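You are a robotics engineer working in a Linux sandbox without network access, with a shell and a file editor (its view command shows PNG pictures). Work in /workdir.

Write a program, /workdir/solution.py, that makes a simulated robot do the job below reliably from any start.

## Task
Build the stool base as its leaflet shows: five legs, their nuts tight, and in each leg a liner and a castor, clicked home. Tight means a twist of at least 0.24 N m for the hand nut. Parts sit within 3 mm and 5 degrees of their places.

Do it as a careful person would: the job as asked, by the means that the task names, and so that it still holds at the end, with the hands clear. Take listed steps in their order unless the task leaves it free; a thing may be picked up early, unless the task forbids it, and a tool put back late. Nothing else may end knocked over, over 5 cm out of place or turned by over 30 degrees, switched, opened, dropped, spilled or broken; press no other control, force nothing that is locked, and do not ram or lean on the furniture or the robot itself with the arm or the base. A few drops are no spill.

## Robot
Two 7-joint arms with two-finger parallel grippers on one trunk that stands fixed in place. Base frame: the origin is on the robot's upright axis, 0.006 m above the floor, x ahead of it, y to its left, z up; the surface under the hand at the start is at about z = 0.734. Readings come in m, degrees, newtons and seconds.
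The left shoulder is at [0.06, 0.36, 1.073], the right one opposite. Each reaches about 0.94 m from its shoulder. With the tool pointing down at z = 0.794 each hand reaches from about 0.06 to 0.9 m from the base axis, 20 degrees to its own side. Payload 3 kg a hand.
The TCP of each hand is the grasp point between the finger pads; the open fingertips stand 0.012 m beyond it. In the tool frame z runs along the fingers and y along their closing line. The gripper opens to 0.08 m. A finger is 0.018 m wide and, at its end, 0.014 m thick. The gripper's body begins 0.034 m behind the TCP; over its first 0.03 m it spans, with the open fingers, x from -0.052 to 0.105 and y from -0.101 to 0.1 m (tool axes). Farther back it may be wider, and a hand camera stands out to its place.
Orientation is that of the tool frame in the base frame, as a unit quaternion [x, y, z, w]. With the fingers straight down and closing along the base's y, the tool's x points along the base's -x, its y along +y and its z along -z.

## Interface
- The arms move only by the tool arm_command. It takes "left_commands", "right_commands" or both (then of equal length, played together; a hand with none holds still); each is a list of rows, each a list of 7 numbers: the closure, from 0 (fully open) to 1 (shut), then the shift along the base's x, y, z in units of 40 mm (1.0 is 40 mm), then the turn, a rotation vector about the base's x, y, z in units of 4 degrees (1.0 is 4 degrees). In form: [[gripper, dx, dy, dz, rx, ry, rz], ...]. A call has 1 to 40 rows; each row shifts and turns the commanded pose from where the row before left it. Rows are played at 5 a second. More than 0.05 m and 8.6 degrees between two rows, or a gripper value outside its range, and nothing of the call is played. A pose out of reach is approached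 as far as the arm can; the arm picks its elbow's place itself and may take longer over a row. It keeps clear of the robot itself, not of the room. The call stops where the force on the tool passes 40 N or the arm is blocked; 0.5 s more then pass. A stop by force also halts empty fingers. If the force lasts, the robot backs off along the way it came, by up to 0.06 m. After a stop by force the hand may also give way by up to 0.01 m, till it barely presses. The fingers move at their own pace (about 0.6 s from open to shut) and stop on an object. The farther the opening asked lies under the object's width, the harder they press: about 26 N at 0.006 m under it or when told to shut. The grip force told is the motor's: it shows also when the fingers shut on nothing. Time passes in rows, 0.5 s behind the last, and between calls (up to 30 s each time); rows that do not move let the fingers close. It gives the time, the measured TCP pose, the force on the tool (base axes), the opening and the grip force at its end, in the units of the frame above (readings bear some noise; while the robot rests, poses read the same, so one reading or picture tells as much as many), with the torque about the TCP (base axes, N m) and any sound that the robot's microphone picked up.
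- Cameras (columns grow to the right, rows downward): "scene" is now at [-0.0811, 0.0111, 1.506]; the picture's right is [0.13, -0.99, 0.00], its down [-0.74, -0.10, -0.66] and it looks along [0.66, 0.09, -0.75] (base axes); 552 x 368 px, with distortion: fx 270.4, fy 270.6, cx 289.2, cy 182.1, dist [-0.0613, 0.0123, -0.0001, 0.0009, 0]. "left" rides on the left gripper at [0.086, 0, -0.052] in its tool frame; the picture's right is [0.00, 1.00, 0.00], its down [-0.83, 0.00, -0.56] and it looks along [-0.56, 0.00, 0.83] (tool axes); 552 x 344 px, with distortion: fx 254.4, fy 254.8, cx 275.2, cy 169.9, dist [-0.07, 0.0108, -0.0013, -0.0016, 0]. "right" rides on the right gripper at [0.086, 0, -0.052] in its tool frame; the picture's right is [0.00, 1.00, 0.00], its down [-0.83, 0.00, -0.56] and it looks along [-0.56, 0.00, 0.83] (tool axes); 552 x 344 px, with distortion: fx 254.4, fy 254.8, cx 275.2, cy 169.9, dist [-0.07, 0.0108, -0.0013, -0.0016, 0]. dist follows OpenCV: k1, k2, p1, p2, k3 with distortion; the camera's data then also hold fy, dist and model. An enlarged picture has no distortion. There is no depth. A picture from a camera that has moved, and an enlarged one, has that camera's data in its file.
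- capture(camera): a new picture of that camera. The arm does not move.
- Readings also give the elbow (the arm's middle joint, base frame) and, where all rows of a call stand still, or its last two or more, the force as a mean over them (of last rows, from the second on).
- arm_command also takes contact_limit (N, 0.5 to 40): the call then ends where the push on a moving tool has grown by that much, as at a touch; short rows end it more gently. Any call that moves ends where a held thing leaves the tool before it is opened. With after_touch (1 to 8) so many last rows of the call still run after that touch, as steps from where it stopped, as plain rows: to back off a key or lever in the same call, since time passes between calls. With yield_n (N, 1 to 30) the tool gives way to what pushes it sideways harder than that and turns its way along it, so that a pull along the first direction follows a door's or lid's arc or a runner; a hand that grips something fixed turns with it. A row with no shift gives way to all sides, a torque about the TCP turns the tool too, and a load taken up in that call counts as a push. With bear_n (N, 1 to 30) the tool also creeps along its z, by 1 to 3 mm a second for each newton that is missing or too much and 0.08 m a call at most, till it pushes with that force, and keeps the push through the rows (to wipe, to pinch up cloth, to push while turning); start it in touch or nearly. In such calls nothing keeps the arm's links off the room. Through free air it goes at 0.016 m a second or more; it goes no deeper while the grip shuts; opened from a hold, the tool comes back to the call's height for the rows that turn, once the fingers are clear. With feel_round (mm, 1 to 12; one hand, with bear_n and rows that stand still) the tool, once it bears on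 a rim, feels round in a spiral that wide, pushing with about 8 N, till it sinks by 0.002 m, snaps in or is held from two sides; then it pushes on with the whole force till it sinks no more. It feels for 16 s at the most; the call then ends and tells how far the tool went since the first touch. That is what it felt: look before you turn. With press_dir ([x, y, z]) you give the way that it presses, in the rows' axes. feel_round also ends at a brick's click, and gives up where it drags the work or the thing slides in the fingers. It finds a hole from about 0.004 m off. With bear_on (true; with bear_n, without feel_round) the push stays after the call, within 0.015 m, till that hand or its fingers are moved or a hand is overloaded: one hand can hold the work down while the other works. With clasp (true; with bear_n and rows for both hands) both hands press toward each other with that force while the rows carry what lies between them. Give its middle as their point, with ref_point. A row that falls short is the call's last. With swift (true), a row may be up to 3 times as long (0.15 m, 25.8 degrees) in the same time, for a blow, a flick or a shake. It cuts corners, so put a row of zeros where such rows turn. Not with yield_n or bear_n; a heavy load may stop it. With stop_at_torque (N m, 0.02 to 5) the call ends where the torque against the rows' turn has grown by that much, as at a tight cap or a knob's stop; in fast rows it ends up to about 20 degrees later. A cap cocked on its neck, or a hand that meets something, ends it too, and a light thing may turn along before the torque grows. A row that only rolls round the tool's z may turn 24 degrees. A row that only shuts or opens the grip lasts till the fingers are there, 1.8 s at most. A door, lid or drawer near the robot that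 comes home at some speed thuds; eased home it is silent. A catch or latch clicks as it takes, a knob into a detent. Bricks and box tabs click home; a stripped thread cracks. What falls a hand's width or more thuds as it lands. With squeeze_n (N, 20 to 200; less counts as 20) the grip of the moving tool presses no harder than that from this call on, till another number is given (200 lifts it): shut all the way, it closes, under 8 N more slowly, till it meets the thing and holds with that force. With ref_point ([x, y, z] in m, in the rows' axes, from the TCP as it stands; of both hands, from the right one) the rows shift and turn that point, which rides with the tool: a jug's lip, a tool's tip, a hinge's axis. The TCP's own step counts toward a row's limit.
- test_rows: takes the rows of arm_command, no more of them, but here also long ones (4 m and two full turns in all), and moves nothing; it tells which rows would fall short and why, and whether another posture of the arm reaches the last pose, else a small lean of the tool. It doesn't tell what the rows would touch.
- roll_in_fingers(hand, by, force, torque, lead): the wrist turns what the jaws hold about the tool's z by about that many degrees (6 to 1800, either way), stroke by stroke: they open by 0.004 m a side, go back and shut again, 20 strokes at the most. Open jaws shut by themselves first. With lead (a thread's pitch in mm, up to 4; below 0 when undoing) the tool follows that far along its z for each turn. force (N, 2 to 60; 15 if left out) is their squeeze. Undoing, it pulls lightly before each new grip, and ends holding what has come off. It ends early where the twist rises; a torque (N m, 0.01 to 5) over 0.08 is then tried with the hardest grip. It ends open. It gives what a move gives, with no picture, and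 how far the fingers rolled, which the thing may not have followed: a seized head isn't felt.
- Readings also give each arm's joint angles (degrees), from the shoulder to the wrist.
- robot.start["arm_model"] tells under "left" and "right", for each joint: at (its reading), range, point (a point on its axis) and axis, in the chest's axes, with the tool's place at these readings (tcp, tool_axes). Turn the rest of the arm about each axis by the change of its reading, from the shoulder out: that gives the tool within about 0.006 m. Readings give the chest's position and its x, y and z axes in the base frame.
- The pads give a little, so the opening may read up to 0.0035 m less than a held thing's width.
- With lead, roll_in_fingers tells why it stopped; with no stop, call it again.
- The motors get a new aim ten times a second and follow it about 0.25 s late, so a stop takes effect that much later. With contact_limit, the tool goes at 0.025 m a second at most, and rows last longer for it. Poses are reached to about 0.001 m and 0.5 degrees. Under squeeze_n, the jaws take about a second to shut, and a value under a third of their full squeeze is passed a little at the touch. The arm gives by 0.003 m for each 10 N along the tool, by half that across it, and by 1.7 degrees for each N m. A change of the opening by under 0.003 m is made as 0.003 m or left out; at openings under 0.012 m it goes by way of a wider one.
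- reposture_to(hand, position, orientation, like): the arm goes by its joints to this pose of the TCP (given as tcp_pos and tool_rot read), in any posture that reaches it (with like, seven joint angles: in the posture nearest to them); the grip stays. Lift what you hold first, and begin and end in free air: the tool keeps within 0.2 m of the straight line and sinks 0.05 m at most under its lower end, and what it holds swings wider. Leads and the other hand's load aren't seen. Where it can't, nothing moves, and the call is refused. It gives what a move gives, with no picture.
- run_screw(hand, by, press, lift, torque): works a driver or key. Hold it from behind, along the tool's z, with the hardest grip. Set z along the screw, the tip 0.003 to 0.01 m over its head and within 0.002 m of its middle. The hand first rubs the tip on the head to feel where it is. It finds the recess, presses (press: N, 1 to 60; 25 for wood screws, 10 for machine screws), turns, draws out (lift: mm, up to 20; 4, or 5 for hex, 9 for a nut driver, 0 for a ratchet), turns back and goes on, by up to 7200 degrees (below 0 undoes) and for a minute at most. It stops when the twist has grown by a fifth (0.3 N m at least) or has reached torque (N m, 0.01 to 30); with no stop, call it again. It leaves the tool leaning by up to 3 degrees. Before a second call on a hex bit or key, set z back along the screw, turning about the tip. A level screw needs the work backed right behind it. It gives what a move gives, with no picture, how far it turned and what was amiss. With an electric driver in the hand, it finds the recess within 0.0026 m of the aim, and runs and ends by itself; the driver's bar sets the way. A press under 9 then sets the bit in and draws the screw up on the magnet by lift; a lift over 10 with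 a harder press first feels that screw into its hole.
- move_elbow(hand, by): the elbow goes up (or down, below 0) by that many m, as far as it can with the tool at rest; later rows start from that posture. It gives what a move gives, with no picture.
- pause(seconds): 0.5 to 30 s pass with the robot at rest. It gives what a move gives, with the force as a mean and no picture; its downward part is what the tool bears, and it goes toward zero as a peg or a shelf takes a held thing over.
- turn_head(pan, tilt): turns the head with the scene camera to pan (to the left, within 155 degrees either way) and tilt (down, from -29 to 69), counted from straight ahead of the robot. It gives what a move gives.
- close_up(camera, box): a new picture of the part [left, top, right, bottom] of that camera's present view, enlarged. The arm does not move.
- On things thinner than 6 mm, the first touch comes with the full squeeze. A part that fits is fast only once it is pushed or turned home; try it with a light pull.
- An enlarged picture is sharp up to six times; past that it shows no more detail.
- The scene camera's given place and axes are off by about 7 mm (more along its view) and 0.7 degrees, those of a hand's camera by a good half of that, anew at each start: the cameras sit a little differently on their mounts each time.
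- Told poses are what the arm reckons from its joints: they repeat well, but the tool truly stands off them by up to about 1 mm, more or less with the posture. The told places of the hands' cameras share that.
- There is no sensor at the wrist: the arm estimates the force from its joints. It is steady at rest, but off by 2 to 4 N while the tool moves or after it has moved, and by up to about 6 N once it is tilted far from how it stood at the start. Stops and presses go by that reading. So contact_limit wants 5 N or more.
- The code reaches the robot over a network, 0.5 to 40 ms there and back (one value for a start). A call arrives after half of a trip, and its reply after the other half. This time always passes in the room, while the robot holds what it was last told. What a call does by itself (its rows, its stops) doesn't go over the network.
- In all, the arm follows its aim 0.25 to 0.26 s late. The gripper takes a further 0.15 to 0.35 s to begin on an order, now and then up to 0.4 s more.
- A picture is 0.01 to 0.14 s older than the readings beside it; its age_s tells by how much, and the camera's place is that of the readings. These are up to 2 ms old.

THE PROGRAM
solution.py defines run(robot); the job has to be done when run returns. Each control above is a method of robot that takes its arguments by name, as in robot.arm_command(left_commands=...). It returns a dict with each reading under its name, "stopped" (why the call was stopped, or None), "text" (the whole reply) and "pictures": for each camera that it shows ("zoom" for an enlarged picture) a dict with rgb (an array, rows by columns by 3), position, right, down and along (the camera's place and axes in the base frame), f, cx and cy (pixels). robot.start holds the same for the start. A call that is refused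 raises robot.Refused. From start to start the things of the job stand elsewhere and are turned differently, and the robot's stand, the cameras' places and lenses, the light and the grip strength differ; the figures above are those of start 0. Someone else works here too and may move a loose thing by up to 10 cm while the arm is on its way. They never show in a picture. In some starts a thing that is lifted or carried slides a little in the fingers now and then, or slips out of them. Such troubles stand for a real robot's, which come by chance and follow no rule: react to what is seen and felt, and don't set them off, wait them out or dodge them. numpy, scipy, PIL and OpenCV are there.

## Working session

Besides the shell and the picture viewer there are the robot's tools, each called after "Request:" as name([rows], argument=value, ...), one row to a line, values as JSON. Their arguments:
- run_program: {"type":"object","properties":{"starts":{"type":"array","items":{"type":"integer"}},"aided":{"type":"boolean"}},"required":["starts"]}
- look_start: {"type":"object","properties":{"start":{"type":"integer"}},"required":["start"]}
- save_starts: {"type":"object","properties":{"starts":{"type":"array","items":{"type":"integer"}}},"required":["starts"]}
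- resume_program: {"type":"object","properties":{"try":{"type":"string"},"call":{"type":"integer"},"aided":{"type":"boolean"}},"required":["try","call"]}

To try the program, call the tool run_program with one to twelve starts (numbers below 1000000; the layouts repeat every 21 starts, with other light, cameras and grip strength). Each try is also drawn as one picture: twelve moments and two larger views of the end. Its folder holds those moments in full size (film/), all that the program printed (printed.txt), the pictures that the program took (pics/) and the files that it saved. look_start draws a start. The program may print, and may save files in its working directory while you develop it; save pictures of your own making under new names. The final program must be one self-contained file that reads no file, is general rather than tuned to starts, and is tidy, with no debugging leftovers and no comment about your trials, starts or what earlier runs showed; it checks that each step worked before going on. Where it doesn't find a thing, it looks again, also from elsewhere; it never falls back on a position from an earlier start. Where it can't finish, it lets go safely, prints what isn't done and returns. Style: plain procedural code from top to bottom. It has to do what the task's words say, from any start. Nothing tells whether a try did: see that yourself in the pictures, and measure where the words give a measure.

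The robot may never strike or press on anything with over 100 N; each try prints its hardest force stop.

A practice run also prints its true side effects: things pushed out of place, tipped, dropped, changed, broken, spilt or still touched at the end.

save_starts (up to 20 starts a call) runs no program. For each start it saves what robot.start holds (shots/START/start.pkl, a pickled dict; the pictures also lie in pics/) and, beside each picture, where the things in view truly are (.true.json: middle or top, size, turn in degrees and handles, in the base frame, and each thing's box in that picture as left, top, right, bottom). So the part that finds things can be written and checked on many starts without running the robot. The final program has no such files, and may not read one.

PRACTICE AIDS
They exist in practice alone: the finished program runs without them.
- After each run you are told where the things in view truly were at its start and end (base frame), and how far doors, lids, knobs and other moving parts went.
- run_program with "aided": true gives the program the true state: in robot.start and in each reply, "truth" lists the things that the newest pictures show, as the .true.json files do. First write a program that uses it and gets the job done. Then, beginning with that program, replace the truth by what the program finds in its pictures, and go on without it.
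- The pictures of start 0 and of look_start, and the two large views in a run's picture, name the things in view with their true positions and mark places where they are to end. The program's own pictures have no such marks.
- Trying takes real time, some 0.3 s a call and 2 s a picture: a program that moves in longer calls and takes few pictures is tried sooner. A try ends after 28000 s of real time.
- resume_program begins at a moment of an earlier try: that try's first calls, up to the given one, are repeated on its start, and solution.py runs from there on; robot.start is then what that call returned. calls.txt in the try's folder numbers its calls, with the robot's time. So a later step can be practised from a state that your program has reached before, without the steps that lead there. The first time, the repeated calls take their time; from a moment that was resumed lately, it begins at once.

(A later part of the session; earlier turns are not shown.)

```bash
cd /workdir/src; wc -l *.py; cat s4_arm.py s5_seats.py
```

```text
  266 s1_shapes.py
  149 s2_vision.py
  128 s3_search.py
  211 s4_arm.py
   48 s5_seats.py
  184 s6_survey.py
  223 s7_plan.py
  307 s8_skills.py
   65 s9_run.py
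 1581 total

# ---------------------------------------------------------------- the arms

class Setback(Exception):
    """A step did not work; the job goes on from a fresh look."""


def note(reply):
    """Keeps the readings, counts the clicks heard and lets what is held follow its hand."""
    heard = [text for text in reply["text"].splitlines() if text.startswith("heard")]
    READINGS.update(reply, clicks=READINGS.get("clicks", 0) + any("snap" in text or "click" in text for text in heard))
    for hand, arm in ARMS.items():
        if arm.get("load"):
            arm["load"]["pose"] = tool(hand) @ arm["hold"]
    return reply


def tool(hand):
    pose = frame(*READINGS[hand + "_tcp_pos"])
    pose[:3, :3] = Rotation.from_quat(READINGS[hand + "_tool_rot"]).as_matrix()
    return pose


def joints(hand):
    return np.array(READINGS[hand + "_joint angles"], float)


def opening(hand):
    return READINGS[hand + "_opening"]


def read_start(start):
    note(start)
    CAMERAS["scene"] = dict(lens=start["pictures"]["scene"], error=np.eye(4))
    for hand in HANDS:
        arm = ARMS[hand] = {key: np.array(value, float) for key, value in start["arm_model"][hand].items()}
        arm["point"] += start["chest position"]
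        arm["rest"] = frame(*arm["tcp"] + start["chest position"])
        arm["rest"][:3, :3] = Rotation.from_matrix(arm["tool_axes"].T).as_matrix()
        arm["sense"] = np.sign(arm["axis"][6] @ arm["rest"][:3, 2])
        arm.update(aim=tool(hand), closure=0.0, load=None, parked=False)
        lens = start["pictures"][hand]
        CAMERAS[hand] = dict(lens=lens, error=np.eye(4), mount=inv(tool(hand)) @ camera_pose(lens))


def forward(hand, angles):
    """The tool's poses and the arm's Jacobians (a row for each joint) at these postures."""
    arm = ARMS[hand]
    poses, points, axes = np.tile(np.eye(4), (len(angles), 1, 1)), [], []
    for axis, point, turn in zip(unit(arm["axis"]), arm["point"], np.radians(angles - arm["at"]).T[..., None, None]):
        points.append(apply(poses, point))
        axes.append(poses[:, :3, :3] @ axis)
        skew = np.cross(np.eye(3), axis)
        poses[:, :3, :3] = poses[:, :3, :3] @ (np.eye(3) + np.sin(turn) * skew + (1 - np.cos(turn)) * (skew @ skew))
        poses[:, :3, 3] = points[-1] - poses[:, :3, :3] @ point
    poses, points, axes = poses @ arm["rest"], np.stack(points, 1), np.stack(axes, 1)
    return poses, np.concatenate([np.cross(axes, poses[:, None, :3, 3] - points), axes], 2)


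def postures(hand, targets):
    """Elbow-up joint angles for tool poses, and their strain: infinite out of reach or by the other shoulder."""
    arm = ARMS[hand]
    low, high = np.array([[-120, -60, -80, 30, -140, -20, -999], [120, 95, 80, 158, 140, 140, 999]])
    angles = np.tile([0.0, 25, 0, 110, 0, 50, -45], (len(targets), 1))
    angles[:, 0] = heading(apply(targets, (0, 0, -0.2)) - arm["point"][0]) * arm["axis"][0, 2]
    poses, jacobians = forward(hand, angles)
    angles[:, 6] += np.degrees((twist_to(poses, targets) * jacobians[:, 6])[:, 3:].sum(1))
    weights, swivel = np.array([1, 1, 1, 0.25, 0.25, 0.25, 0.02]), np.tile(np.eye(7)[:, 2:3], (len(targets), 1, 1))
    for _ in range(25):
        poses, jacobians = forward(hand, angles)
        error = np.c_[twist_to(poses, targets), -np.radians(angles[:, 2])] * weights
        slopes = np.concatenate([jacobians, swivel], 2) * weights
        normal = slopes @ slopes.swapaxes(1, 2) + (1e-5 + 0.2 * (error ** 2).sum(1))[:, None, None] * np.eye(7)
        angles = (angles + np.degrees(np.linalg.solve(normal, slopes @ error[..., None])[..., 0])).clip(low, high)
    angles[:, 6] = (angles[:, 6] + 225) % 360 - 225
    apart = norm((apply(targets, (0, 0, -0.2)) - arm["point"][0] * (1, -1, 1))[:, :2], axis=1)
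    beyond = np.c_[(55 - angles[:, 3]) / 15, (angles[:, 3] - 145) / 12, (20 - angles[:, 5]) / 25,
                   (np.abs(angles[:, 4]) - 50) / 70, (np.abs(angles[:, 6] + 45) - 135) / 20, (0.48 - apart) / 0.06]
    reached = (norm(error[:, :6], axis=1) < 0.0005) & (np.abs(angles[:, 6] + 45) < 159) & (apart > 0.36)
    return angles, np.where(reached, (beyond.clip(0) ** 2).sum(1), np.inf)


def upright(x=0.0, y=0.0, z=0.0, yaw=0.0):
    """The tool pointing down; at yaw 0 its camera is on the robot's side."""
    return frame(x, y, z, pitch=180, yaw=yaw)


def misgivings(poses):
    """A cost for tool poses like those at which something went wrong."""
    return sum(2 * np.exp(-norm((poses - failed)[:, :3] * (1.5, 1.5, 1.5, 30), axis=(1, 2)) ** 2) for failed in FAILED)


def check_load(hand):
    """A part that has left the fingers will first be looked for straight below."""
    part = ARMS[hand]["load"]
    if part and (opening(hand) < 0.004 or "left the tool" in str(READINGS["stopped"])):
        fall = np.arange(0, -0.5, -0.002)[:, None] * UP
        landed = distance(spot(part) + fall, obstacles(part)) < SHAPES[part["kind"]]["rest"]
        part.update(pose=shifted(part["pose"], fall[landed.argmax()]), seat=None, sure=False)
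        ARMS[hand]["load"] = None
        raise Setback(f"the {part['kind']} has slipped out of the fingers")


def play(robot, hand, steps, **options):
    """Plays twists as rows and keeps track of the commanded pose."""
    arm = ARMS[hand]
    rows = [np.r_[arm["closure"], step[:3] / 0.04, np.degrees(step[3:]) / 4].tolist() for step in steps]
    reply = note(robot.arm_command(**{hand + "_commands": rows}, **options))
    for step in steps:
        arm["aim"] = moved(arm["aim"], step)
    if reply["stopped"] or "out of reach" in reply["text"]:
        arm["aim"] = tool(hand)
    check_load(hand)
    return reply


def glide(robot, hand, target, stride=0.015, **options):
    """Goes straight to the pose. Tells whether it got there without being stopped."""
    twist = twist_to(ARMS[hand]["aim"], target)
    count = min(40, 1 + int(max(norm(twist[:3]) / stride, np.degrees(norm(twist[3:])) / 5)))
    return not play(robot, hand, [twist / count] * count, **options)["stopped"]


def trim(robot, hand, target):
    """Takes out what the arm's friction has left of a move through free air."""
    for _ in range(4):
        error = twist_to(tool(hand), target)
        if norm(error[:3] * (1, 1, 0.5)) < 0.0003 or norm(error[:3]) > 0.005:
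            break
        play(robot, hand, [error * (0.8, 0.8, 0.8, 0.5, 0.5, 0.5)])


def jaws(robot, hand, width, **options):
    ARMS[hand]["closure"] = float(np.clip(1 - width / 0.08, 0, 1))
    play(robot, hand, [np.zeros(6)], **options)


def swing(robot, hand, angles, splits=2):
    """Goes to the posture by the joints; a way that is refused is gone in halves."""
    pose = forward(hand, angles[None])[0][0]
    try:
        reply = note(robot.reposture_to(hand=hand, position=pose[:3, 3].tolist(), like=angles.tolist(),
                                        orientation=Rotation.from_matrix(pose[:3, :3]).as_quat().tolist()))
    except robot.Refused as refusal:
        if not splits:
            FAILED.append(pose)
            raise Setback(f"the {hand} arm has no way there ({refusal})")
        for stop in (joints(hand) + angles) / 2, angles:
            swing(robot, hand, stop, splits - 1)
        return
    ARMS[hand]["aim"] = tool(hand) if reply["stopped"] else pose
    check_load(hand)
    if reply["stopped"]:
        raise Setback(f"the {hand} arm was stopped on its way")


def travel(robot, hand, target):
    """Takes the hand and its load through free air to the pose, by way of raised postures where needed."""
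    arm = ARMS[hand]
    (end,), (strain,) = postures(hand, target[None])
    if strain == np.inf:
        raise Setback(f"a pose is out of the {hand} arm's reach")
    start, route, widest = joints(hand), [end], -1
    points = skin(hand_solids(opening(hand)), 0.015)
    if arm["load"]:
        points = np.vstack([points, skin(placed(arm["hold"], SHAPES[arm["load"]["kind"]]["solids"]), 0.008)])
    routes = [route]
    for lift in np.outer((8, 16, 26), np.eye(7)[1]):
        routes += [[(start + end) / 2 - lift, end], [start - lift, end], [end - lift, end],
                   [start - lift, end - lift, end]]
    for stops in sorted(routes, key=len) if the("jig") else []:
        path = np.vstack([np.linspace(a, b, 30) for a, b in zip([start] + stops, stops)])
        poses = forward(hand, path)[0]
        gaps = distance(apply(poses, points), obstacles(arm["load"]), 0.04).min(1)
        gone = np.minimum(np.abs(path - start).max(1), np.abs(path - end).max(1))
        spare = (gaps - np.minimum(0.03, min(gaps[0], gaps[-1], 0.012) - 0.001 + 0.001 * gone)).min()
        if spare > widest:
            route, widest = stops, spare
        if spare >= 0:
            break
    arm["parked"] = False
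    for stop in route:
        swing(robot, hand, stop)


def park(robot, *hands):
    """Takes these arms out of the way and out of the head's sight."""
    for hand in hands:
        if not ARMS[hand]["parked"]:
            yaw = -42 if hand == "right" else 42
            travel(robot, hand, upright(0.35, np.copysign(0.62, yaw), 1.1, yaw))
            ARMS[hand]["parked"] = True


def take_turn(robot, hand):
    park(robot, *(other for other in HANDS if other != hand))


def look(robot, camera, point, radius):
    """An enlarged view of a ball of that radius."""
    lens = CAMERAS[camera]["lens"]
    told = camera_pose(lens) if camera == "scene" else tool(camera) @ CAMERAS[camera]["mount"]
    local = apply(inv(told @ CAMERAS[camera]["error"]), point)
    slant, size = local[:2] / local[2], np.array(lens["rgb"].shape[1::-1])
    middle = lens["f"] * slant * (1 + lens["dist"][0] * slant @ slant) + (lens["cx"], lens["cy"])
    half = size / 2 * np.clip(2 * radius * lens["f"] * norm(local) / local[2] ** 2 / size[1], 1 / 6, 1)
    middle = middle.clip(half, size - half)
    reply = robot.close_up(camera=camera, box=np.rint(np.r_[middle - half, middle + half]).astype(int).tolist())
    screens = [] if camera == "scene" else placed(tool(camera), hand_solids(opening(camera))[:5])
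    return dict(make_view(camera, reply["pictures"]["zoom"], screens), target=point)



# ---------------------------------------------------------------- the seats

def base_of(kind, seat):
    """The thing that takes such a part."""
    return the({"liner": "leg", "castor": "liner"}[kind], seat) if kind in ("liner", "castor") else the("hub")


def mouth(kind, seat):
    """Where the part's nose enters: the top of the stud, of the leg's socket or of the liner."""
    spoke, base = the("hub")["pose"] @ SPOKES[seat], base_of(kind, seat)
    if kind in ("leg", "nut"):
        return spoke @ frame(0.055, 0, 0.06)
    if base is None:
        return spoke @ frame(0.215, 0, 0.048 if kind == "liner" else 0.056)
    return frame(*apply(base["pose"], (0.08, 0, 0.012) if kind == "liner" else (0, 0, 0.004)))


def home(kind, seat, yaw=0):
    return mouth(kind, seat) @ frame(z=-SHAPES[kind]["depth"], yaw=yaw) @ inv(frame(*SHAPES[kind]["nose"]))


def homes(kind, seat):
    return np.array([home(kind, seat, yaw) for yaw in ([0] if kind == "leg" else range(0, 360, 15))])


def proud(part, seat):
    """How far the part's nose is from its home, as a vector."""
    nose = SHAPES[part["kind"]]["nose"]
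    return apply(part["pose"], nose) - apply(home(part["kind"], seat), nose)


def seat_of(part):
    """The number of the seat that the part has entered and sits straight in, if any."""
    kind = part["kind"]
    for seat in range(5):
        off = proud(part, seat)
        askew = kind == "leg" and norm(spot(part) - home(kind, seat)[:3, 3]) > 0.0025 and not the("nut", seat)
        if (base_of(kind, seat) and norm(off[:2]) < 0.005 and -0.012 < off[2] < SHAPES[kind]["depth"] - 0.003
                and part["pose"][2, 2] > 0.98 and not askew):
            return seat
    return None


def room_for(kind, *seats):
    """The solids of the parts to come, whichever way they will face."""
    return solids_of([dict(kind=kind, pose=pose) for seat in seats for pose in homes(kind, seat)[::6]])
```

```bash
cd /workdir/src; cat s1_shapes.py s6_survey.py
```

```text
"""Builds the stool base: five legs, then five hand nuts, five liners and five castors.

The hub and the parts are found by fitting their shapes to the edges in the pictures. For each
seat the program looks over the table, plans a grasp that suits both the part and the seat (by way
of a free spot where no single grasp does), measures the part in the hand, and feels it home.

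Poses are 4 x 4 matrices in the base frame, lengths are in m and angles in degrees.
"""
from collections import Counter
from functools import lru_cache
from itertools import islice, product

import cv2
import numpy as np
from numpy.linalg import inv, norm
from scipy.spatial.transform import Rotation

HANDS = ("left", "right")
STEPS = ("leg", "nut", "liner", "castor")
UP = np.array([0.0, 0.0, 1.0])

READINGS = {}   # the robot's latest readings
ARMS = {}       # for each hand: its kinematics, its commanded pose and what it holds
CAMERAS = {}    # for each camera: its lens, its mount and the error of that mount
THINGS = []     # all that lies on the table: kind, pose and, once fitted, the number of its seat
FAILED = []     # tool poses at which something went wrong; later plans shun them
SWEEPS = []     # the views taken in search of missing parts; later ones come from other sides
DECOYS = []     # what looked like a part, but was none at a close look


# ---------------------------------------------------------------- geometry

def frame(x=0.0, y=0.0, z=0.0, roll=0.0, pitch=0.0, yaw=0.0):
    pose = np.eye(4)
    pose[:3, :3] = Rotation.from_euler("xyz", [roll, pitch, yaw], degrees=True).as_matrix()
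    pose[:3, 3] = x, y, z
    return pose


def shifted(pose, shift):
    pose = pose.copy()
    pose[..., :3, 3] += shift
    return pose


def moved(pose, twist):
    """The pose shifted by twist[:3] and turned about its origin by twist[3:] (radians)."""
    pose = shifted(pose, twist[:3])
    pose[:3, :3] = Rotation.from_rotvec(twist[3:]).as_matrix() @ pose[:3, :3]
    return pose


def twist_to(start, end):
    turn = Rotation.from_matrix(end[..., :3, :3] @ np.swapaxes(start[..., :3, :3], -1, -2))
    return np.concatenate([end[..., :3, 3] - start[..., :3, 3], turn.as_rotvec()], -1)


def apply(pose, points):
    points = np.asarray(points, float)
    origin = pose[..., None, :3, 3] if points.ndim > 1 else pose[..., :3, 3]
    return points @ np.swapaxes(pose[..., :3, :3], -1, -2) + origin


def unit(vectors):
    return vectors / np.maximum(norm(vectors, axis=-1, keepdims=True), 1e-12)


def heading(vector):
    return np.degrees(np.arctan2(vector[..., 1], vector[..., 0]))


def box(pose, x, y, z):
    return pose, (x / 2, y / 2, z / 2, 0, 0)


def rod(pose, radius, length, bevel=0.0):
    return pose, (radius, radius, length / 2, 1, bevel)


def pack(solids):
    """Boxes and rods as two arrays: frames, and rows of (half sizes, is round, bevel)."""
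    return np.array([s[0] for s in solids]).reshape(-1, 4, 4), np.array([s[1] for s in solids]).reshape(-1, 5)


def placed(pose, solids):
    return [(pose @ place, size) for place, size in solids]


def distance(points, solids, limit=0.03):
    """How far each point is from the nearest solid, up to the limit; below zero inside."""
    flat = points.reshape(-1, 3)
    nearest, low, high = np.full(len(flat), limit), flat.min(0), flat.max(0)
    for place, (x, y, z, is_round, bevel) in solids:
        span = np.abs(place[:3, :3]) @ (x, y, z) + limit
        if (place[:3, 3] + span < low).any() or (place[:3, 3] - span > high).any():
            continue
        near = np.flatnonzero(flat[:, 2] < place[2, 3] + span[2])
        local = np.abs((flat[near] - place[:3, 3]) @ place[:3, :3]).T
        if is_round:
            over = np.array([np.hypot(local[0], local[1]) - x, local[2] - z]) + bevel
        else:
            over = local - [[x], [y], [z]]
        nearest[near] = np.minimum(nearest[near], norm(over.clip(0), axis=0) + over.max(0).clip(None, 0) - bevel)
    return nearest.reshape(points.shape[:-1])


def hidden(points, eye, solids, grow):
    """Which points the solids, grown by that much, hide from the eye."""
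    frames, sizes = pack(solids)
    half = (sizes[:, :3] - 0.3 * sizes[:, 4:] + grow)[:, None]
    start = (points - frames[:, None, :3, 3]) @ frames[:, :3, :3]
    ray = (eye - points) @ frames[:, :3, :3] + 1e-12
    enter = ((-np.sign(ray) * half - start) / ray).max(-1)
    leave = ((np.sign(ray) * half - start) / ray).min(-1)
    flat = (ray[..., :2] ** 2).sum(-1)
    middle = -(start * ray)[..., :2].sum(-1) / flat
    chord = middle ** 2 - ((start[..., :2] ** 2).sum(-1) - half[..., 0] ** 2) / flat
    chord = np.where(sizes[:, 3:4] > 0, np.sqrt(np.maximum(chord, 0)), np.inf)
    return (np.maximum(enter, middle - chord).clip(0, 1) < np.minimum(leave, middle + chord).clip(0, 1)).any(0)


def circle(pose, radius, pitch=0.002):
    """Points and tangents along a circle."""
    angle = np.linspace(0, 2 * np.pi, max(12, int(2 * np.pi * radius / pitch)), endpoint=False)
    radial = np.c_[np.cos(angle), np.sin(angle), 0 * angle]
    return np.c_[apply(pose, radius * radial), np.cross(UP, radial) @ pose[:3, :3].T]


def line(a, b, pitch=0.002):
    """Points and tangents along a straight edge."""
    count = max(1, int(norm(b - a) / pitch))
    return np.c_[a + (b - a) * (np.arange(count)[:, None] + 0.5) / count, np.tile(unit(b - a), (count, 1))]


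def sharp_edges(solids, pitch):
    edges = [np.zeros((0, 6))]
    for place, (x, y, z, is_round, bevel) in solids:
        if not is_round:
            corners = apply(place, list(product((-x, x), (-y, y), (-z, z))))
            edges += [line(corners[i], corners[i | b], pitch) for i in range(8) for b in (1, 2, 4) if not i & b]
        elif not bevel:
            edges += [circle(place @ frame(z=end), x, pitch) for end in (-z, z)]
    return np.vstack(edges)


def skin(solids, pitch):
    """Points spread over the surfaces of the solids."""
    points = []
    for place, (x, y, z, is_round, _) in solids:
        grid = np.array(list(product(*(np.linspace(-1, 1, int(2 * h / pitch) + 2 + is_round) for h in (x, y, z)))))
        grid = grid[np.abs(grid).max(1) == 1]
        if is_round:
            grid[:, :2] = unit(grid[:, :2]) * np.abs(grid[:, :2]).max(1, keepdims=True)
        points.append(apply(place, grid * (x, y, z)))
    return np.vstack(points)


# ---------------------------------------------------------------- the kit

def shape(solids, marks=(), pitch=0.002, plain=True, **facts):
    """A thing's solids and its edges: those of the solids (if plain) and the marks, such as holes."""
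    drawn = solids if plain else []
    return dict(solids=solids, rods=[s for s in drawn if s[1][3]], pitch=pitch,
                edges=np.vstack([sharp_edges(drawn, pitch), *marks]), **facts)


def leg_edges():
    """The top's edges only: the sides mirror the board and hardly show."""
    corners = np.array([(64, 15.3, 9), (-98, 15.3, 9), (-98, -15.3, 9), (64, -15.3, 9)]) / 1000
    return [line(a, b, pitch) for a, b, pitch in zip(corners, corners[1:], (0.003, 0.0015, 0.003))] + [
        circle(frame(0.08, 0, 0.012), 0.0179, 0.0015), circle(frame(0.08, 0, 0.012), 0.0087, 0.001),
        circle(frame(-0.08, 0, 0.009), 0.0049, 0.001)]


def nut_edges():
    rim = [apply(frame(yaw=22.5 * i), (0.0139 if i % 2 else 0.0161, 0, 0)) for i in range(17)]
    edges = [line(corner - 0.0085 * UP, corner + 0.0085 * UP, 0.005) for corner in rim[:16:2]]
    for z in (-0.0085, 0.0085):
        edges += [line(a + z * UP, b + z * UP) for a, b in zip(rim, rim[1:])] + [circle(frame(z=z), 0.0041, 0.001)]
    return edges


def pad_edges():
    """Where the dark pads of the open fingers end, in the tool frame."""
    ends = np.array([[(9, 49.2, -3), (9, 49.2, 8)], [(9, 40, 9.8), (9, 48, 9.8)], [(7, 49.2, -4.5), (-7, 49.2, -4.5)]])
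    return [line(*(pair * (0.001, side, 0.001)), 0.0001) for pair in ends for side in (-0.001, 0.001)]


# The jig's and the hub's origins lie on the hub's axis in the board's top, x away from the robot.
SPOKES = [frame(yaw=180 + 72 * k) for k in range(5)]
TABLE_Z = -0.012

# For the parts: the nose is the point that enters first, and it is home so deep below the seat's mouth.
# Higher than rim over its home it may still catch on an edge, and is pressed with no more than its touch (N).
# Rest is the origin's usual height over what it lies on, shade the range of its brightness against
# its surroundings, and least the score that a fit of it has to reach.
SHAPES = {
    "jig": shape(
        [box(frame(-0.015, -0.02, -0.006), 0.45, 0.92, 0.012), box(frame(-0.051, 0.3425, 0.012), 0.362, 0.175, 0.024)]
        + [box(spoke @ frame(0.205, 0, 0.012), 0.04, 0.04, 0.024) for spoke in SPOKES], pitch=0.008),
    "hub": shape(
        [rod(frame(z=0.02), 0.0798, 0.008), rod(frame(z=0.0341), 0.031, 0.0202)]
        + [rod(spoke @ frame(0.055, 0, 0.042), 0.004, 0.036, 0.001) for spoke in SPOKES],
        [circle(frame(z=0.0442), 0.0246)], radius=0.085, grain=0.003),
    "pads": shape([], pad_edges(), radius=0.06),
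    "leg": shape(
        [box(frame(-0.0155, 0, -0.0015), 0.166, 0.032, 0.021), rod(frame(0.08), 0.0183, 0.024)], leg_edges(),
        plain=False, radius=0.1, grain=0.0025, nose=(-0.08, 0, -0.012), depth=0.036, rim=0.006, touch=3.5,
        rest=0.012, shade=(0, 9), least=0.4),
    "nut": shape(
        [rod(frame(), 0.0139, 0.017)], nut_edges(), plain=False,
        radius=0.018, grain=0.0016, nose=(0, 0, -0.0085), depth=0.0065, rim=0.0035, touch=3.5,
        rest=0.0085, shade=(0, 0.85), least=0.42),
    "liner": shape(
        [rod(frame(), 0.013, 0.008), rod(frame(z=-0.012), 0.008, 0.016)],
        [circle(frame(z=z), 0.0056, 0.001) for z in (0.004, -0.02)],
        pitch=0.001, radius=0.021, grain=0.0016, nose=(0, 0, -0.02), depth=0.016, rim=0.013, touch=6.5,
        rest=0.006, shade=(0.85, 9), least=0.6),
    "castor": shape(
        [rod(frame(y=y, roll=90), 0.025, 0.013, 0.0028) for y in (-0.0157, 0.0157)]
        + [rod(frame(roll=90), 0.0214, 0.0154), rod(frame(-0.013, 0, -0.0155), 0.0092, 0.031),
           rod(frame(-0.013, 0, -0.0414), 0.0052, 0.0208, 0.001)],
        [circle(frame(y=y, roll=90), 0.0159) for y in (-0.0224, 0.0224)],
        radius=0.055, grain=0.002, nose=(-0.013, 0, -0.0518), depth=0.0208, rim=0.008, touch=5,
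        rest=0.025, shade=(0, 1.1), least=0.35),
}


def hand_solids(opening):
    """The gripper in its tool frame: the two fingers' tips and shafts, then body, camera and wrist."""
    sides = (-1, 1)
    return ([box(frame(0, s * (opening / 2 + 0.007), 0.002), 0.018, 0.014, 0.02) for s in sides]
            + [box(frame(0, s * (opening / 2 + 0.0135), -0.019, roll=s * 25), 0.02, 0.014, 0.032) for s in sides]
            + [box(frame(z=-0.044), 0.044, 0.202, 0.02), box(frame(z=-0.08), 0.064, 0.202, 0.052),
               box(frame(-0.0415, 0, -0.063), 0.023, 0.034, 0.038),
               box(frame(0.093, 0, -0.065, pitch=-34), 0.025, 0.042, 0.027),
               box(frame(0.058, 0, -0.085, pitch=-15), 0.06, 0.03, 0.02),
               rod(frame(z=-0.18), 0.046, 0.15), rod(frame(z=-0.13), 0.08, 0.04)])


def solids_of(things):
    return [solid for thing in things for solid in placed(thing["pose"], SHAPES[thing["kind"]]["solids"])]


def obstacles(*spared):
    """The solids of the room (table, leaflets, side bench) and of all things but these."""
    room = [box(frame(z=TABLE_Z - 0.1), 2, 3, 0.2), box(frame(0.42, 0, 0.1), 0.2, 3, 0.36),
            box(frame(0, -0.85, 0), 0.8, 0.6, 0.24)]
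    return placed(the("jig")["pose"], room) + solids_of(others(*spared))


def others(*things):
    return [thing for thing in THINGS if not any(thing is t for t in things)]


def the(kind, seat=None):
    return next((t for t in THINGS if t["kind"] == kind and t.get("seat") == seat), None)


def loose(*kinds):
    return [t for t in THINGS if t["kind"] in kinds and t.get("seat") is None]


def spot(thing):
    return thing["pose"][:3, 3]



# ---------------------------------------------------------------- keeping track of the table

AREAS = [(x, y, 0.02) for y in (0.42, 0.12, -0.3) for x in (-0.13, 0.13)]
FREE = (0.01, 0.01, 0.01, 10, 10, 10)
NEAR = (0.004, 0.004, 0.004, 10, 10, 10)
LEVEL = (0.01, 0.01, 0.01, 0.01, 0.01, 10)


def find_jig(robot):
    """Finds the hub on its jig, and with it how the cameras really sit."""
    park(robot, *HANDS)
    pan, tilt = READINGS["head pan, tilt"]
    for turn in (0, 25, -25):
        if turn:
            note(robot.turn_head(pan=pan + turn, tilt=tilt))
            CAMERAS["scene"]["lens"] = robot.capture(camera="scene")["pictures"]["scene"]
        view = look(robot, "scene", apply(camera_pose(CAMERAS["scene"]["lens"]), UP), 1)
        hub = find_hub(view, on_level(view, view["centre"][None], 0.75)[0], 0.3, attitudes("hub", False))
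        views = [look(robot, "scene", spot(hub) + 0.03 * UP, 0.09)]
        hub = find_hub(views[0], spot(hub), 0.05, attitudes("hub", False))
        if hub["score"] > 0.35:
            break
    else:
        raise Setback("the hub is nowhere to be seen")
    middle, pads = spot(hub) + 0.035 * UP, []
    tiles = [look(robot, "scene", area, 0.16) for area in apply(hub["pose"], AREAS)]
    for hand in HANDS:
        take_turn(robot, hand)
        ahead = frame(*middle, yaw=heading(middle - ARMS[hand]["point"][0]))
        for back, side, z, yaw, lean in ((0.1, -0.05, 0.13, 70, 10), (0.12, 0, 0.1, 0, 0), (0.12, 0, 0.16, 0, 22),
                                         (0.1, 0.05, 0.13, -70, 10), (0.07, 0, 0.12, 180, 30)):
            poses = np.array([ahead @ frame(-back, side, z, pitch=8 * i - lean) @ upright(yaw=yaw) for i in range(6)])
            travel(robot, hand, poses[np.argmin(postures(hand, poses)[1] + range(6))])
            views.append(look(robot, hand, middle, 0.085))
        pads.append(dict(kind="pads", pose=tool(hand), only_in=dict(look(robot, hand, middle, 1), screens=[])))
    THINGS[:] = hub, dict(hub, kind="jig")
    fit_cameras(views, tiles + [pad["only_in"] for pad in pads], pads)


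def look_closely(robot, point, radius, spared=None, seen_from=()):
    """A view from a hand's camera, with a free line of sight and from another side than before."""
    poses = np.array([frame(*point, pitch=lean, yaw=toward) @ upright(yaw=yaw) @ frame(0.02, 0, -0.07 - 0.7 * radius)
                      for lean, toward in [(0, 0), *product((20, 40), range(0, 360, 45))] for yaw in range(0, 360, 30)])
    solids = obstacles(spared)
    unknown = placed(the("jig")["pose"], [box(frame(), 2, 3, 0.13)])
    points = skin(hand_solids(0.08), 0.025)
    for _ in range(5):
        near = distance(apply(poses, points), solids + unknown).min(1) < 0.025
        poses[near] = poses[near] @ frame(0.01, 0, -0.02)
    poses, choices = poses[~near], []
    eyes = (poses @ CAMERAS["left"]["mount"])[:, :3, 3]
    covered = np.mean([hidden(eyes, point + 0.4 * radius * spoke[:3, 0] + 0.005 * UP, solids, 0) for spoke in SPOKES], 0)
    cost = 4 * covered + 3 * (1 + poses[:, 2, 2]) + 10 * (unit(eyes - point)[:, 2] - 0.8) ** 2 + misgivings(poses)
    for view in seen_from:
        cost += 10 * np.maximum(unit(eyes - point) @ unit(eye_of(view)[:3, 3] - point) - 0.65, 0)
    for hand in HANDS:
        angles, strain = postures(hand, poses)
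        choices.append(cost + 0.5 * strain + np.abs(angles - joints(hand)).max(1) / 150 + ARMS[hand]["parked"])
    side, best = cheapest(np.array(choices))
    take_turn(robot, HANDS[side])
    travel(robot, HANDS[side], poses[best])
    return look(robot, HANDS[side], point, radius)


def cheapest(costs):
    return np.unravel_index(costs.argmin(), costs.shape)


def find_stem(castor, views):
    """A castor whose wheels stand over a hole has its stem hidden in it; any other shows it."""
    holes = [apply(the("jig")["pose"], (-0.2053 + 0.076 * i, 0.399, 0.024)) for i in range(5)]
    for hole in holes + [spot(t) + 0.004 * UP for t in THINGS if t["kind"] == "liner"]:
        for ahead in np.outer((1, -1), np.cross(castor["pose"][:3, 1], UP)):
            if norm(spot(castor) - hole - 0.013 * ahead - 0.032 * UP) < 0.007 and norm(ahead) > 0.97:
                castor["pose"] = frame(*spot(castor), yaw=heading(ahead))
                return
    sweep_stem(castor, views, others(castor), obstacles(castor))
    fit([castor], views, FREE, others(castor), (0.002, 0.001, 0.001))


def inspect(robot, part):
    """Measures the part from two sides. One that isn't there is struck off the list."""
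    kind, around, views, before = part["kind"], others(part), [], dict(part)
    for _ in range(2):
        views.append(look_closely(robot, spot(part), SHAPES[kind]["radius"] + 0.02, part, views))
    guesses = [dict(part)] + [locate(kind, view, spot(part), 0.025, around) for view in views]
    guesses += [dict(guess, pose=guess["pose"] @ frame(yaw=yaw))
                for guess in guesses for yaw in {"leg": [180], "nut": [15, 30]}.get(kind, [])]
    for guess in guesses:
        fit([guess], views, FREE, around, (0.007, 0.005, 0.003, 0.002, 0.001, 0.001))
    part.update(max(guesses, key=evidence))
    if kind == "nut" and part["pose"][2, 2] < 0:
        part["pose"] = part["pose"] @ frame(roll=180)
    if kind == "castor":
        find_stem(part, views)
    elif part["pose"][2, 2] > 0.96:
        level = dict(part, pose=frame(*spot(part), yaw=heading(part["pose"][:3, 0])))
        fit([level], views, LEVEL, around, (0.003, 0.002, 0.001, 0.001))
        if level["score"] > part["score"] - 0.04:
            part.update(level)
    expected = not before.get("new") and norm(spot(part) - spot(before)) < 0.005
    part.update(sure=True, new=False, seat=seat_of(part))
    if part["score"] < SHAPES[kind]["least"] * (0.7 if expected else 1) or not has_room(part):
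        THINGS[:] = around
        DECOYS.append(before)


def has_room(part):
    """Whether no other part lies where this one is thought to."""
    return distance(spot(part)[None], solids_of(parts(others(part))))[0] > 0.7 * SHAPES[part["kind"]]["rest"] - 0.002


def parts(things):
    return [thing for thing in things if thing["kind"] in STEPS]


def missing(kind):
    return 5 - sum(thing["kind"] == kind for thing in THINGS)


def off_centre(view, point):
    return np.abs(2 * project(view, point) / view["image"].shape[1::-1] - 1).max()


def promise(find):
    """How likely the find is a part: less so where close looks have found none."""
    letdowns = sum(decoy["kind"] == find["kind"] and norm(spot(decoy) - spot(find)) < 0.025 for decoy in DECOYS)
    return (find["score"] - 0.24) * np.sqrt(find["seen"]) / 2 ** letdowns


def sightings(kind, view):
    """The places where this view shows something like such a part and no part is known, the likeliest first."""
    jig, eye, solids, known = the("jig")["pose"], eye_of(view)[:3, 3], obstacles(), solids_of(parts(THINGS))
    match, places = search(kind, view, frame(*view["target"]), 0.26, attitudes(kind, False))
    best = match.max(0) * in_picture(view, project(view, places))
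    is_peak = (best == cv2.dilate(best, np.ones((25, 25)))) & (best > 0.13)
    for point in places[is_peak][np.argsort(-best[is_peak])]:
        ray = point + np.arange(0.06, -0.04, -0.002)[:, None] * (eye - point) / (eye - point)[2]
        point = ray[np.argmax(distance(ray - SHAPES[kind]["rest"] * UP, solids) < 0)]
        x, y, _ = apply(inv(jig), point)
        if (abs(x) < 0.31 and -0.475 < y < 0.8 and looks_right(view, kind, point)
                and not hidden(point[None], eye, known + view["screens"], 0)[0]):
            yield point


def candidates(kind, views):
    """What may be the missing parts of this kind, the likeliest first."""
    finds = []
    for view in views:
        for point in islice(sightings(kind, view), missing(kind) + 4):
            finds.append(locate(kind, view, point, 0.012, THINGS, attitudes(kind, kind != "leg"), 4, NEAR))
            fit(finds[-1:], [other for other in views if off_centre(other, point) < 1], NEAR, THINGS)
    return [find for find in finds if find["score"] > 0.7 * SHAPES[kind]["least"]]


def survey(robot):
    """Checks that the loose parts lie where they did, and looks for the missing: with the head, then the hands."""
    park(robot, *HANDS)
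    areas = apply(the("jig")["pose"], AREAS)
    views = [look(robot, "scene", area, 0.16) for area in areas]
    for part in parts(THINGS):
        if part.get("fast") or part["kind"] == "leg" and part.get("seat") is not None and the("nut", part["seat"]):
            continue
        seen = dict(part)
        fit([seen], [min(views, key=lambda view: off_centre(view, spot(part)))], (0.001, 0.001, 0.001, 1, 1, 1),
            others(part))
        part["sure"] &= seen["score"] > 0.25 and norm(spot(seen) - spot(part)) < 0.005
    for part in parts(THINGS):
        if not part["sure"]:
            inspect(robot, part)
    for with_hands in (False, True):
        if with_hands and any(map(missing, STEPS)):
            for area, tile in zip(areas, views[:]):
                SWEEPS.append(look_closely(robot, area, 0.2, None, [tile] + SWEEPS[-len(areas)::-len(areas)][:2]))
                views.append(SWEEPS[-1])
        for kind in filter(missing, ("leg", "castor", "liner", "nut")):
            finds = candidates(kind, views)
            for _ in range(missing(kind) + 4):
                finds = sorted(filter(has_room, finds), key=promise)
                if finds and missing(kind):
                    THINGS.append(dict(finds.pop(), sure=False, new=True))
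                    inspect(robot, THINGS[-1])
```

```bash
cd /workdir/src; cat s7_plan.py
```

```text
# ---------------------------------------------------------------- planning the grasps

# Ways to come at a grip: turned about the tool's x (the closing fingers set the part right), with a gap, at a cost.
APPROACHES = [(frame(), 0.006, 0), (frame(), 0.0025, 1.5), (frame(roll=15), 0.006, 3), (frame(roll=-15), 0.006, 3)]


def tips_at(place, tilt):
    """The frame of a grip that leans by tilt and whose fingers end at the place."""
    side = np.copysign(0.009, tilt)
    return place @ frame(side * (1 - abs(tilt) / 45) ** 2, pitch=tilt) @ frame(-side, 0, 0.012)


def grip_frames(kind):
    """Where the part can be gripped: frames (y across the fingers, z toward the wrist), widths and costs."""
    if kind == "leg":
        return [(tips_at(frame(x, 0, -0.009), tilt), 0.032, (x / 0.07) ** 2)
                for x in np.linspace(-0.06, 0.045, 8) for tilt in range(-50, 51, 10)]
    if kind == "castor":
        faces = [(frame(x, pitch=pitch) @ frame(z=back), 0.0448, 80 * back)
                 for x, back in ((-0.013, 0), (0, 0), (0, 0.012)) for pitch in range(0, 360, 10)]
        leans = [(0, quarter + lean, 0) for quarter in range(0, 360, 90) for lean in (30, 38, 45, 52, 60)]
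        leans += [(side * 0.0157, side * lean, 0) for side in (-1, 1) for lean in range(0, 181, 15)]
        leans += [(side * 0.0157, side * lean, 0.007) for side in (-1, 1) for lean in (45, 135)]
        return faces + [(frame(y=y, pitch=pitch) @ frame(pitch=lean, yaw=90) @ frame(z=back), 0.05, 0.3 + 400 * back)
                        for y, lean, back in leans for pitch in range(0, 180, 15)]
    bottom, width, yaws = ((0.0065, 0.0303, np.arange(22.5, 360, 45)) if kind == "nut"
                           else (0.0026, 0.0255, range(0, 360, 15)))
    ends = [(tips_at(frame(roll=roll, yaw=yaw) @ frame(z=-bottom), tilt), width, 0)
            for roll in (0, 180) for yaw in yaws for tilt in (0, 10, 20, 30, 38, 45, 52)]
    return ends + [(frame(pitch=tilt, yaw=yaw) @ frame(z=0.005), width, 0) for yaw in yaws for tilt in (70, 90, 110)]


@lru_cache(maxsize=None)
def grips(kind):
    """The tool's poses in the part's frame, the widths, and the costs of carrying and of fitting the part so."""
    model = SHAPES[kind]
    found = [(place @ upright(yaw=yaw), width, cost) for place, width, cost in grip_frames(kind) for yaw in (0, 180)]
    poses, widths, costs = (np.array(column, float) for column in zip(*found))
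    for width in set(widths):
        same = np.flatnonzero(widths == width)
        gaps = distance(apply(inv(poses[same]), skin(model["solids"], 0.005)), hand_solids(width + 0.008)).min(1)
        costs[same[gaps < 0.002]] = np.inf
    poses, widths, costs = poses[costs < np.inf], widths[costs < np.inf], costs[costs < np.inf]
    eyes = poses @ CAMERAS["left"]["mount"]
    sight = apply(inv(eyes), model["nose"] + 0.021 * UP * (kind == "leg"))
    unseen = np.abs(sight[:, 1]) > 0.55 * sight[:, 2]
    if kind == "castor":
        unseen |= hidden(eyes[:, :3, 3], np.array(model["nose"]), model["solids"][:4], 0)
    lever = norm((poses[:, :3, 3] - model["nose"])[:, :2], axis=1)
    return poses, widths, costs, 5.0 * unseen + {"castor": 100 * lever, "leg": (lever / 0.065) ** 4}.get(kind, 0)


def way_out(pose):
    """The steepest way off a part that passes between the open fingers."""
    closing = pose[..., :3, 1]
    return unit(UP - closing * closing[..., 2:])


def stand_off(pose):
    return shifted(pose, 0.045 * way_out(pose) - 0.04 * pose[..., :3, 2])


@lru_cache(maxsize=None)
def hand_skin(width):
    solids = hand_solids(width)
    return skin(solids[:2], 0.005), skin(solids[2:4], 0.007), skin(solids[4:9], 0.016), skin(solids[9:], 0.03)


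def effort(poses, widths, solids):
    """What it costs each hand to work at these tool poses: infinitely much where it can't."""
    shape, widths, poses = poses.shape[:-2], np.broadcast_to(widths, poses.shape[:-2]).ravel(), poses.reshape(-1, 4, 4)
    lean, slant = np.degrees(np.arccos(-poses[:, 2, 2].clip(-1, 1))), np.abs(poses[:, 2, 1])
    costs = np.tile(np.where((lean < 62) & (slant < 0.55), (lean / 50) ** 1.3 + 2 * slant, np.inf), (2, 1))
    costs += misgivings(poses)
    for (side, hand), targets in product(enumerate(HANDS), (poses, stand_off(poses))):
        stretch = norm(targets[:, :3, 3] - ARMS[hand]["point"][0], axis=1)
        costs[side] += np.where(stretch < 1.02, np.maximum(stretch - 0.7, 0), np.inf)
        open_ = costs[side] < np.inf
        if open_.any():
            costs[side, open_] += postures(hand, targets[open_])[1] / 2
    for width in set(widths):
        for points, (least, ample) in zip(hand_skin(width), ((-0.0005, 0.001), (0.001, 0.006), *[(0.007, 0.02)] * 2)):
            open_ = (costs.min(0) < np.inf) & (widths == width)
            if open_.any():
                gaps = distance(apply(poses[open_], points), solids, ample).min(1)
                costs[:, open_] += np.where(gaps < least, np.inf, (ample - gaps) / (ample - least))
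    return costs.reshape(2, *shape)


def picking(part, to_come=()):
    """For each hand and grip: the cost of picking the part up, and the best approach."""
    poses, widths, costs, _ = grips(part["kind"])
    solids = obstacles(part) + list(to_come)
    ways = np.array([effort(part["pose"] @ poses @ turn, widths + 2 * gap, solids) + costs + extra
                     for turn, gap, extra in APPROACHES[:4 if part["kind"] in ("leg", "castor") else 2]])
    return ways.min(0), ways.argmin(0)


def setting(part, goals, wanted):
    """For each hand, goal and wanted grip: the cost of having the part there."""
    poses, widths, _, _ = grips(part["kind"])
    costs = np.full((2, len(goals), len(poses)), np.inf)
    costs[..., wanted] = effort(goals[:, None] @ poses[wanted], widths[wanted] + 0.012, obstacles(part))
    return costs


def resting_places(part):
    """Free spots where the part is in no leg's way. For each, the poses in which it may lie there."""
    jig, kind = the("jig"), part["kind"]
    rests = {"leg": [frame(z=0.012)], "nut": [frame(z=0.0085)], "liner": [frame(z=0.02), frame(z=0.013, pitch=90)],
             "castor": [frame(z=0.0224, roll=90), frame(z=0.0224, roll=-90), frame(z=0.025, pitch=-85)]}[kind]
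    grid = [*product(np.arange(-0.19, 0.15, 0.015), np.arange(-0.4, 0.22, 0.015), [0]),
            *product(np.arange(-0.22, -0.13, 0.02), np.arange(0.52, 0.63, 0.02), [TABLE_Z])]
    points = apply(jig["pose"], grid)
    solids = solids_of([jig])[1:] + solids_of(others(part, jig)) + room_for("leg", *range(5)) + room_for("castor", *range(5))
    room = distance(points + 0.024 * UP, solids, 0.09)
    room -= 0.03 * norm(points - spot(jig) + (0.15, 0, 0), axis=1)
    body, places = skin(SHAPES[kind]["solids"], 0.01), []
    while room.max() > 0.03 and len(places) < 8:
        point = points[room.argmax()]
        room[norm(points - point, axis=1) < 0.11] = 0
        poses = np.array([frame(*point, yaw=yaw) @ rest for rest in rests for yaw in range(0, 360, 30)])
        places.append(poses[distance(apply(poses, body), solids).min(1) > 0.014])
    return [poses for poses in places if len(poses)]


def plan_direct(part, seat, picks):
    """The cheapest way to take the part to its seat in one go."""
    goals = homes(part["kind"], seat)
    costs = picks + setting(part, goals, picks.min(0) < np.inf).min(1) + grips(part["kind"])[3]
    side, grip = cheapest(costs)
    return dict(cost=costs.min(), side=side, grip=grip, seat=seat, goals=goals)


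def plan_halt(part, picks, finishes, seats):
    """The cheapest halt, on a free spot or in one of these seats, from which a finishing grip can be had."""
    kind, best = part["kind"], dict(cost=np.inf)
    wanted = (picks.min(0) < picks.min() + 3) | (finishes.min(0) < finishes.min() + 3)
    for seat, goals in [(None, poses) for poses in resting_places(part)] + [(s, homes(kind, s)[::2]) for s in seats]:
        there = setting(part, goals, wanted)
        first = there + picks[:, None] + (0 if seat is None else 1 + grips(kind)[3])
        costs = 1.5 + first + (there + finishes[:, None]).min((0, 2)).clip(None, 20)[:, None]
        side, goal, grip = cheapest(costs)
        if costs.min() < best["cost"]:
            best = dict(cost=costs.min(), side=side, grip=grip, seat=seat, goals=goals[goal:goal + 1])
    return best


def in_the_way(kind, seat, margin):
    """The loose parts within the margin of the room for this one, and those that it would shut in."""
    room, blockers, shut_in = room_for(kind, seat), [], []
    for part in loose(*STEPS):
        gap = distance(skin(solids_of([part]), 0.005) + 0.01 * UP * (kind == "leg"), room, 0.1).min()
        if gap < margin:
            blockers.append(part)
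        elif (gap < 0.1 and kind in ("leg", "castor") and not part.get("halted")
              and picking(part, room)[0].min() > picking(part)[0].min() + 4):
            shut_in.append(part)
    return blockers, shut_in


def best_move(group, clearing, kind, seat, margin):
    """The cheapest move of one of these parts: toward the seat or, when clearing, out of the way."""
    best, options = dict(cost=np.inf), [(part, *picking(part)) for part in group]
    options = sorted((option for option in options if option[1].min() < np.inf), key=lambda option: option[1].min())
    for halting, (part, picks, approaches) in product((True,) if clearing else (False, True), options):
        if halting and best["cost"] < 7:
            break
        if halting:
            _, _, carrying, fitting = grips(part["kind"])
            finishes, spare = np.tile(carrying + fitting, (2, 1)), []
            if not clearing:
                finishes += setting(part, homes(kind, seat), fitting < np.inf).min(1)
                spare = [s for s in range(5) if kind in ("leg", "castor") and base_of(kind, s) and not the(kind, s)
                         and s != seat and all(other is part for other in sum(in_the_way(kind, s, margin), []))]
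            move = plan_halt(part, picks, finishes, spare) if finishes.min() < np.inf else best
        else:
            move = plan_direct(part, seat, picks)
        if move["cost"] < best["cost"]:
            best = dict(move, part=part, approach=APPROACHES[approaches[move["side"], move["grip"]]])
    return best


def plan_nudge(part):
    """A short push with the shut fingers that takes the part toward more room and toward the robot."""
    own, solids, strokes, costs = solids_of([part]), obstacles(part), [], []
    body, front = skin(own, 0.008) + 0.003 * UP, apply(the("jig")["pose"], (-0.12, 0, 0))
    for yaw in range(0, 360, 15):
        way = frame(yaw=yaw)[:3, 0]
        behind = spot(part) + 0.002 * UP - np.arange(0, 0.13, 0.002)[:, None] * way
        start = behind[np.argmax(distance(behind, own) > 0.013)]
        crowding = np.mean(distance(body + 0.03 * way, solids) < 0)
        for tilt, side in product(range(-45, 46, 15), (0, 180)):
            pose = tips_at(frame(*start, yaw=yaw), tilt) @ upright(yaw=side)
            strokes.append([pose, shifted(pose, 0.018 * way), shifted(pose, 0.036 * way)])
            costs.append(40 * crowding - 2 * way @ unit(front - spot(part)))
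    strokes = np.array(strokes)
    costs = costs + effort(strokes[:, 0], 0.0, obstacles()) + effort(strokes[:, 1:], 0.0, solids).max(-1)
    side, best = cheapest(costs)
    return dict(cost=costs.min(), side=side, part=part, stroke=strokes[best])


def plan(kind, seat, margin):
    """The next move toward having such a part in the seat.

    What is in its way goes first. Where no grip can be had, a neighbour is taken away or the part is nudged.
    """
    blockers, shut_in = in_the_way(kind, seat, margin)
    wanted = blockers or loose(kind)
    neighbours = [part for part in loose(*STEPS) if not part.get("halted")
                  and any(0 < norm(spot(part) - spot(other)) < 0.12 for other in wanted)]
    for group in blockers + shut_in, wanted, neighbours:
        usable = [part["kind"] for part in group] == [kind] or group is wanted and not blockers
        move = best_move(group, group is neighbours or not usable, kind, seat, margin)
        if move["cost"] < np.inf:
            return move
    for part in wanted:
        move = plan_nudge(part)
        if move["cost"] < np.inf and picking(part)[0].min() > 3:
            return move
    raise Setback(f"no way was found to bring a {kind} there")
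```

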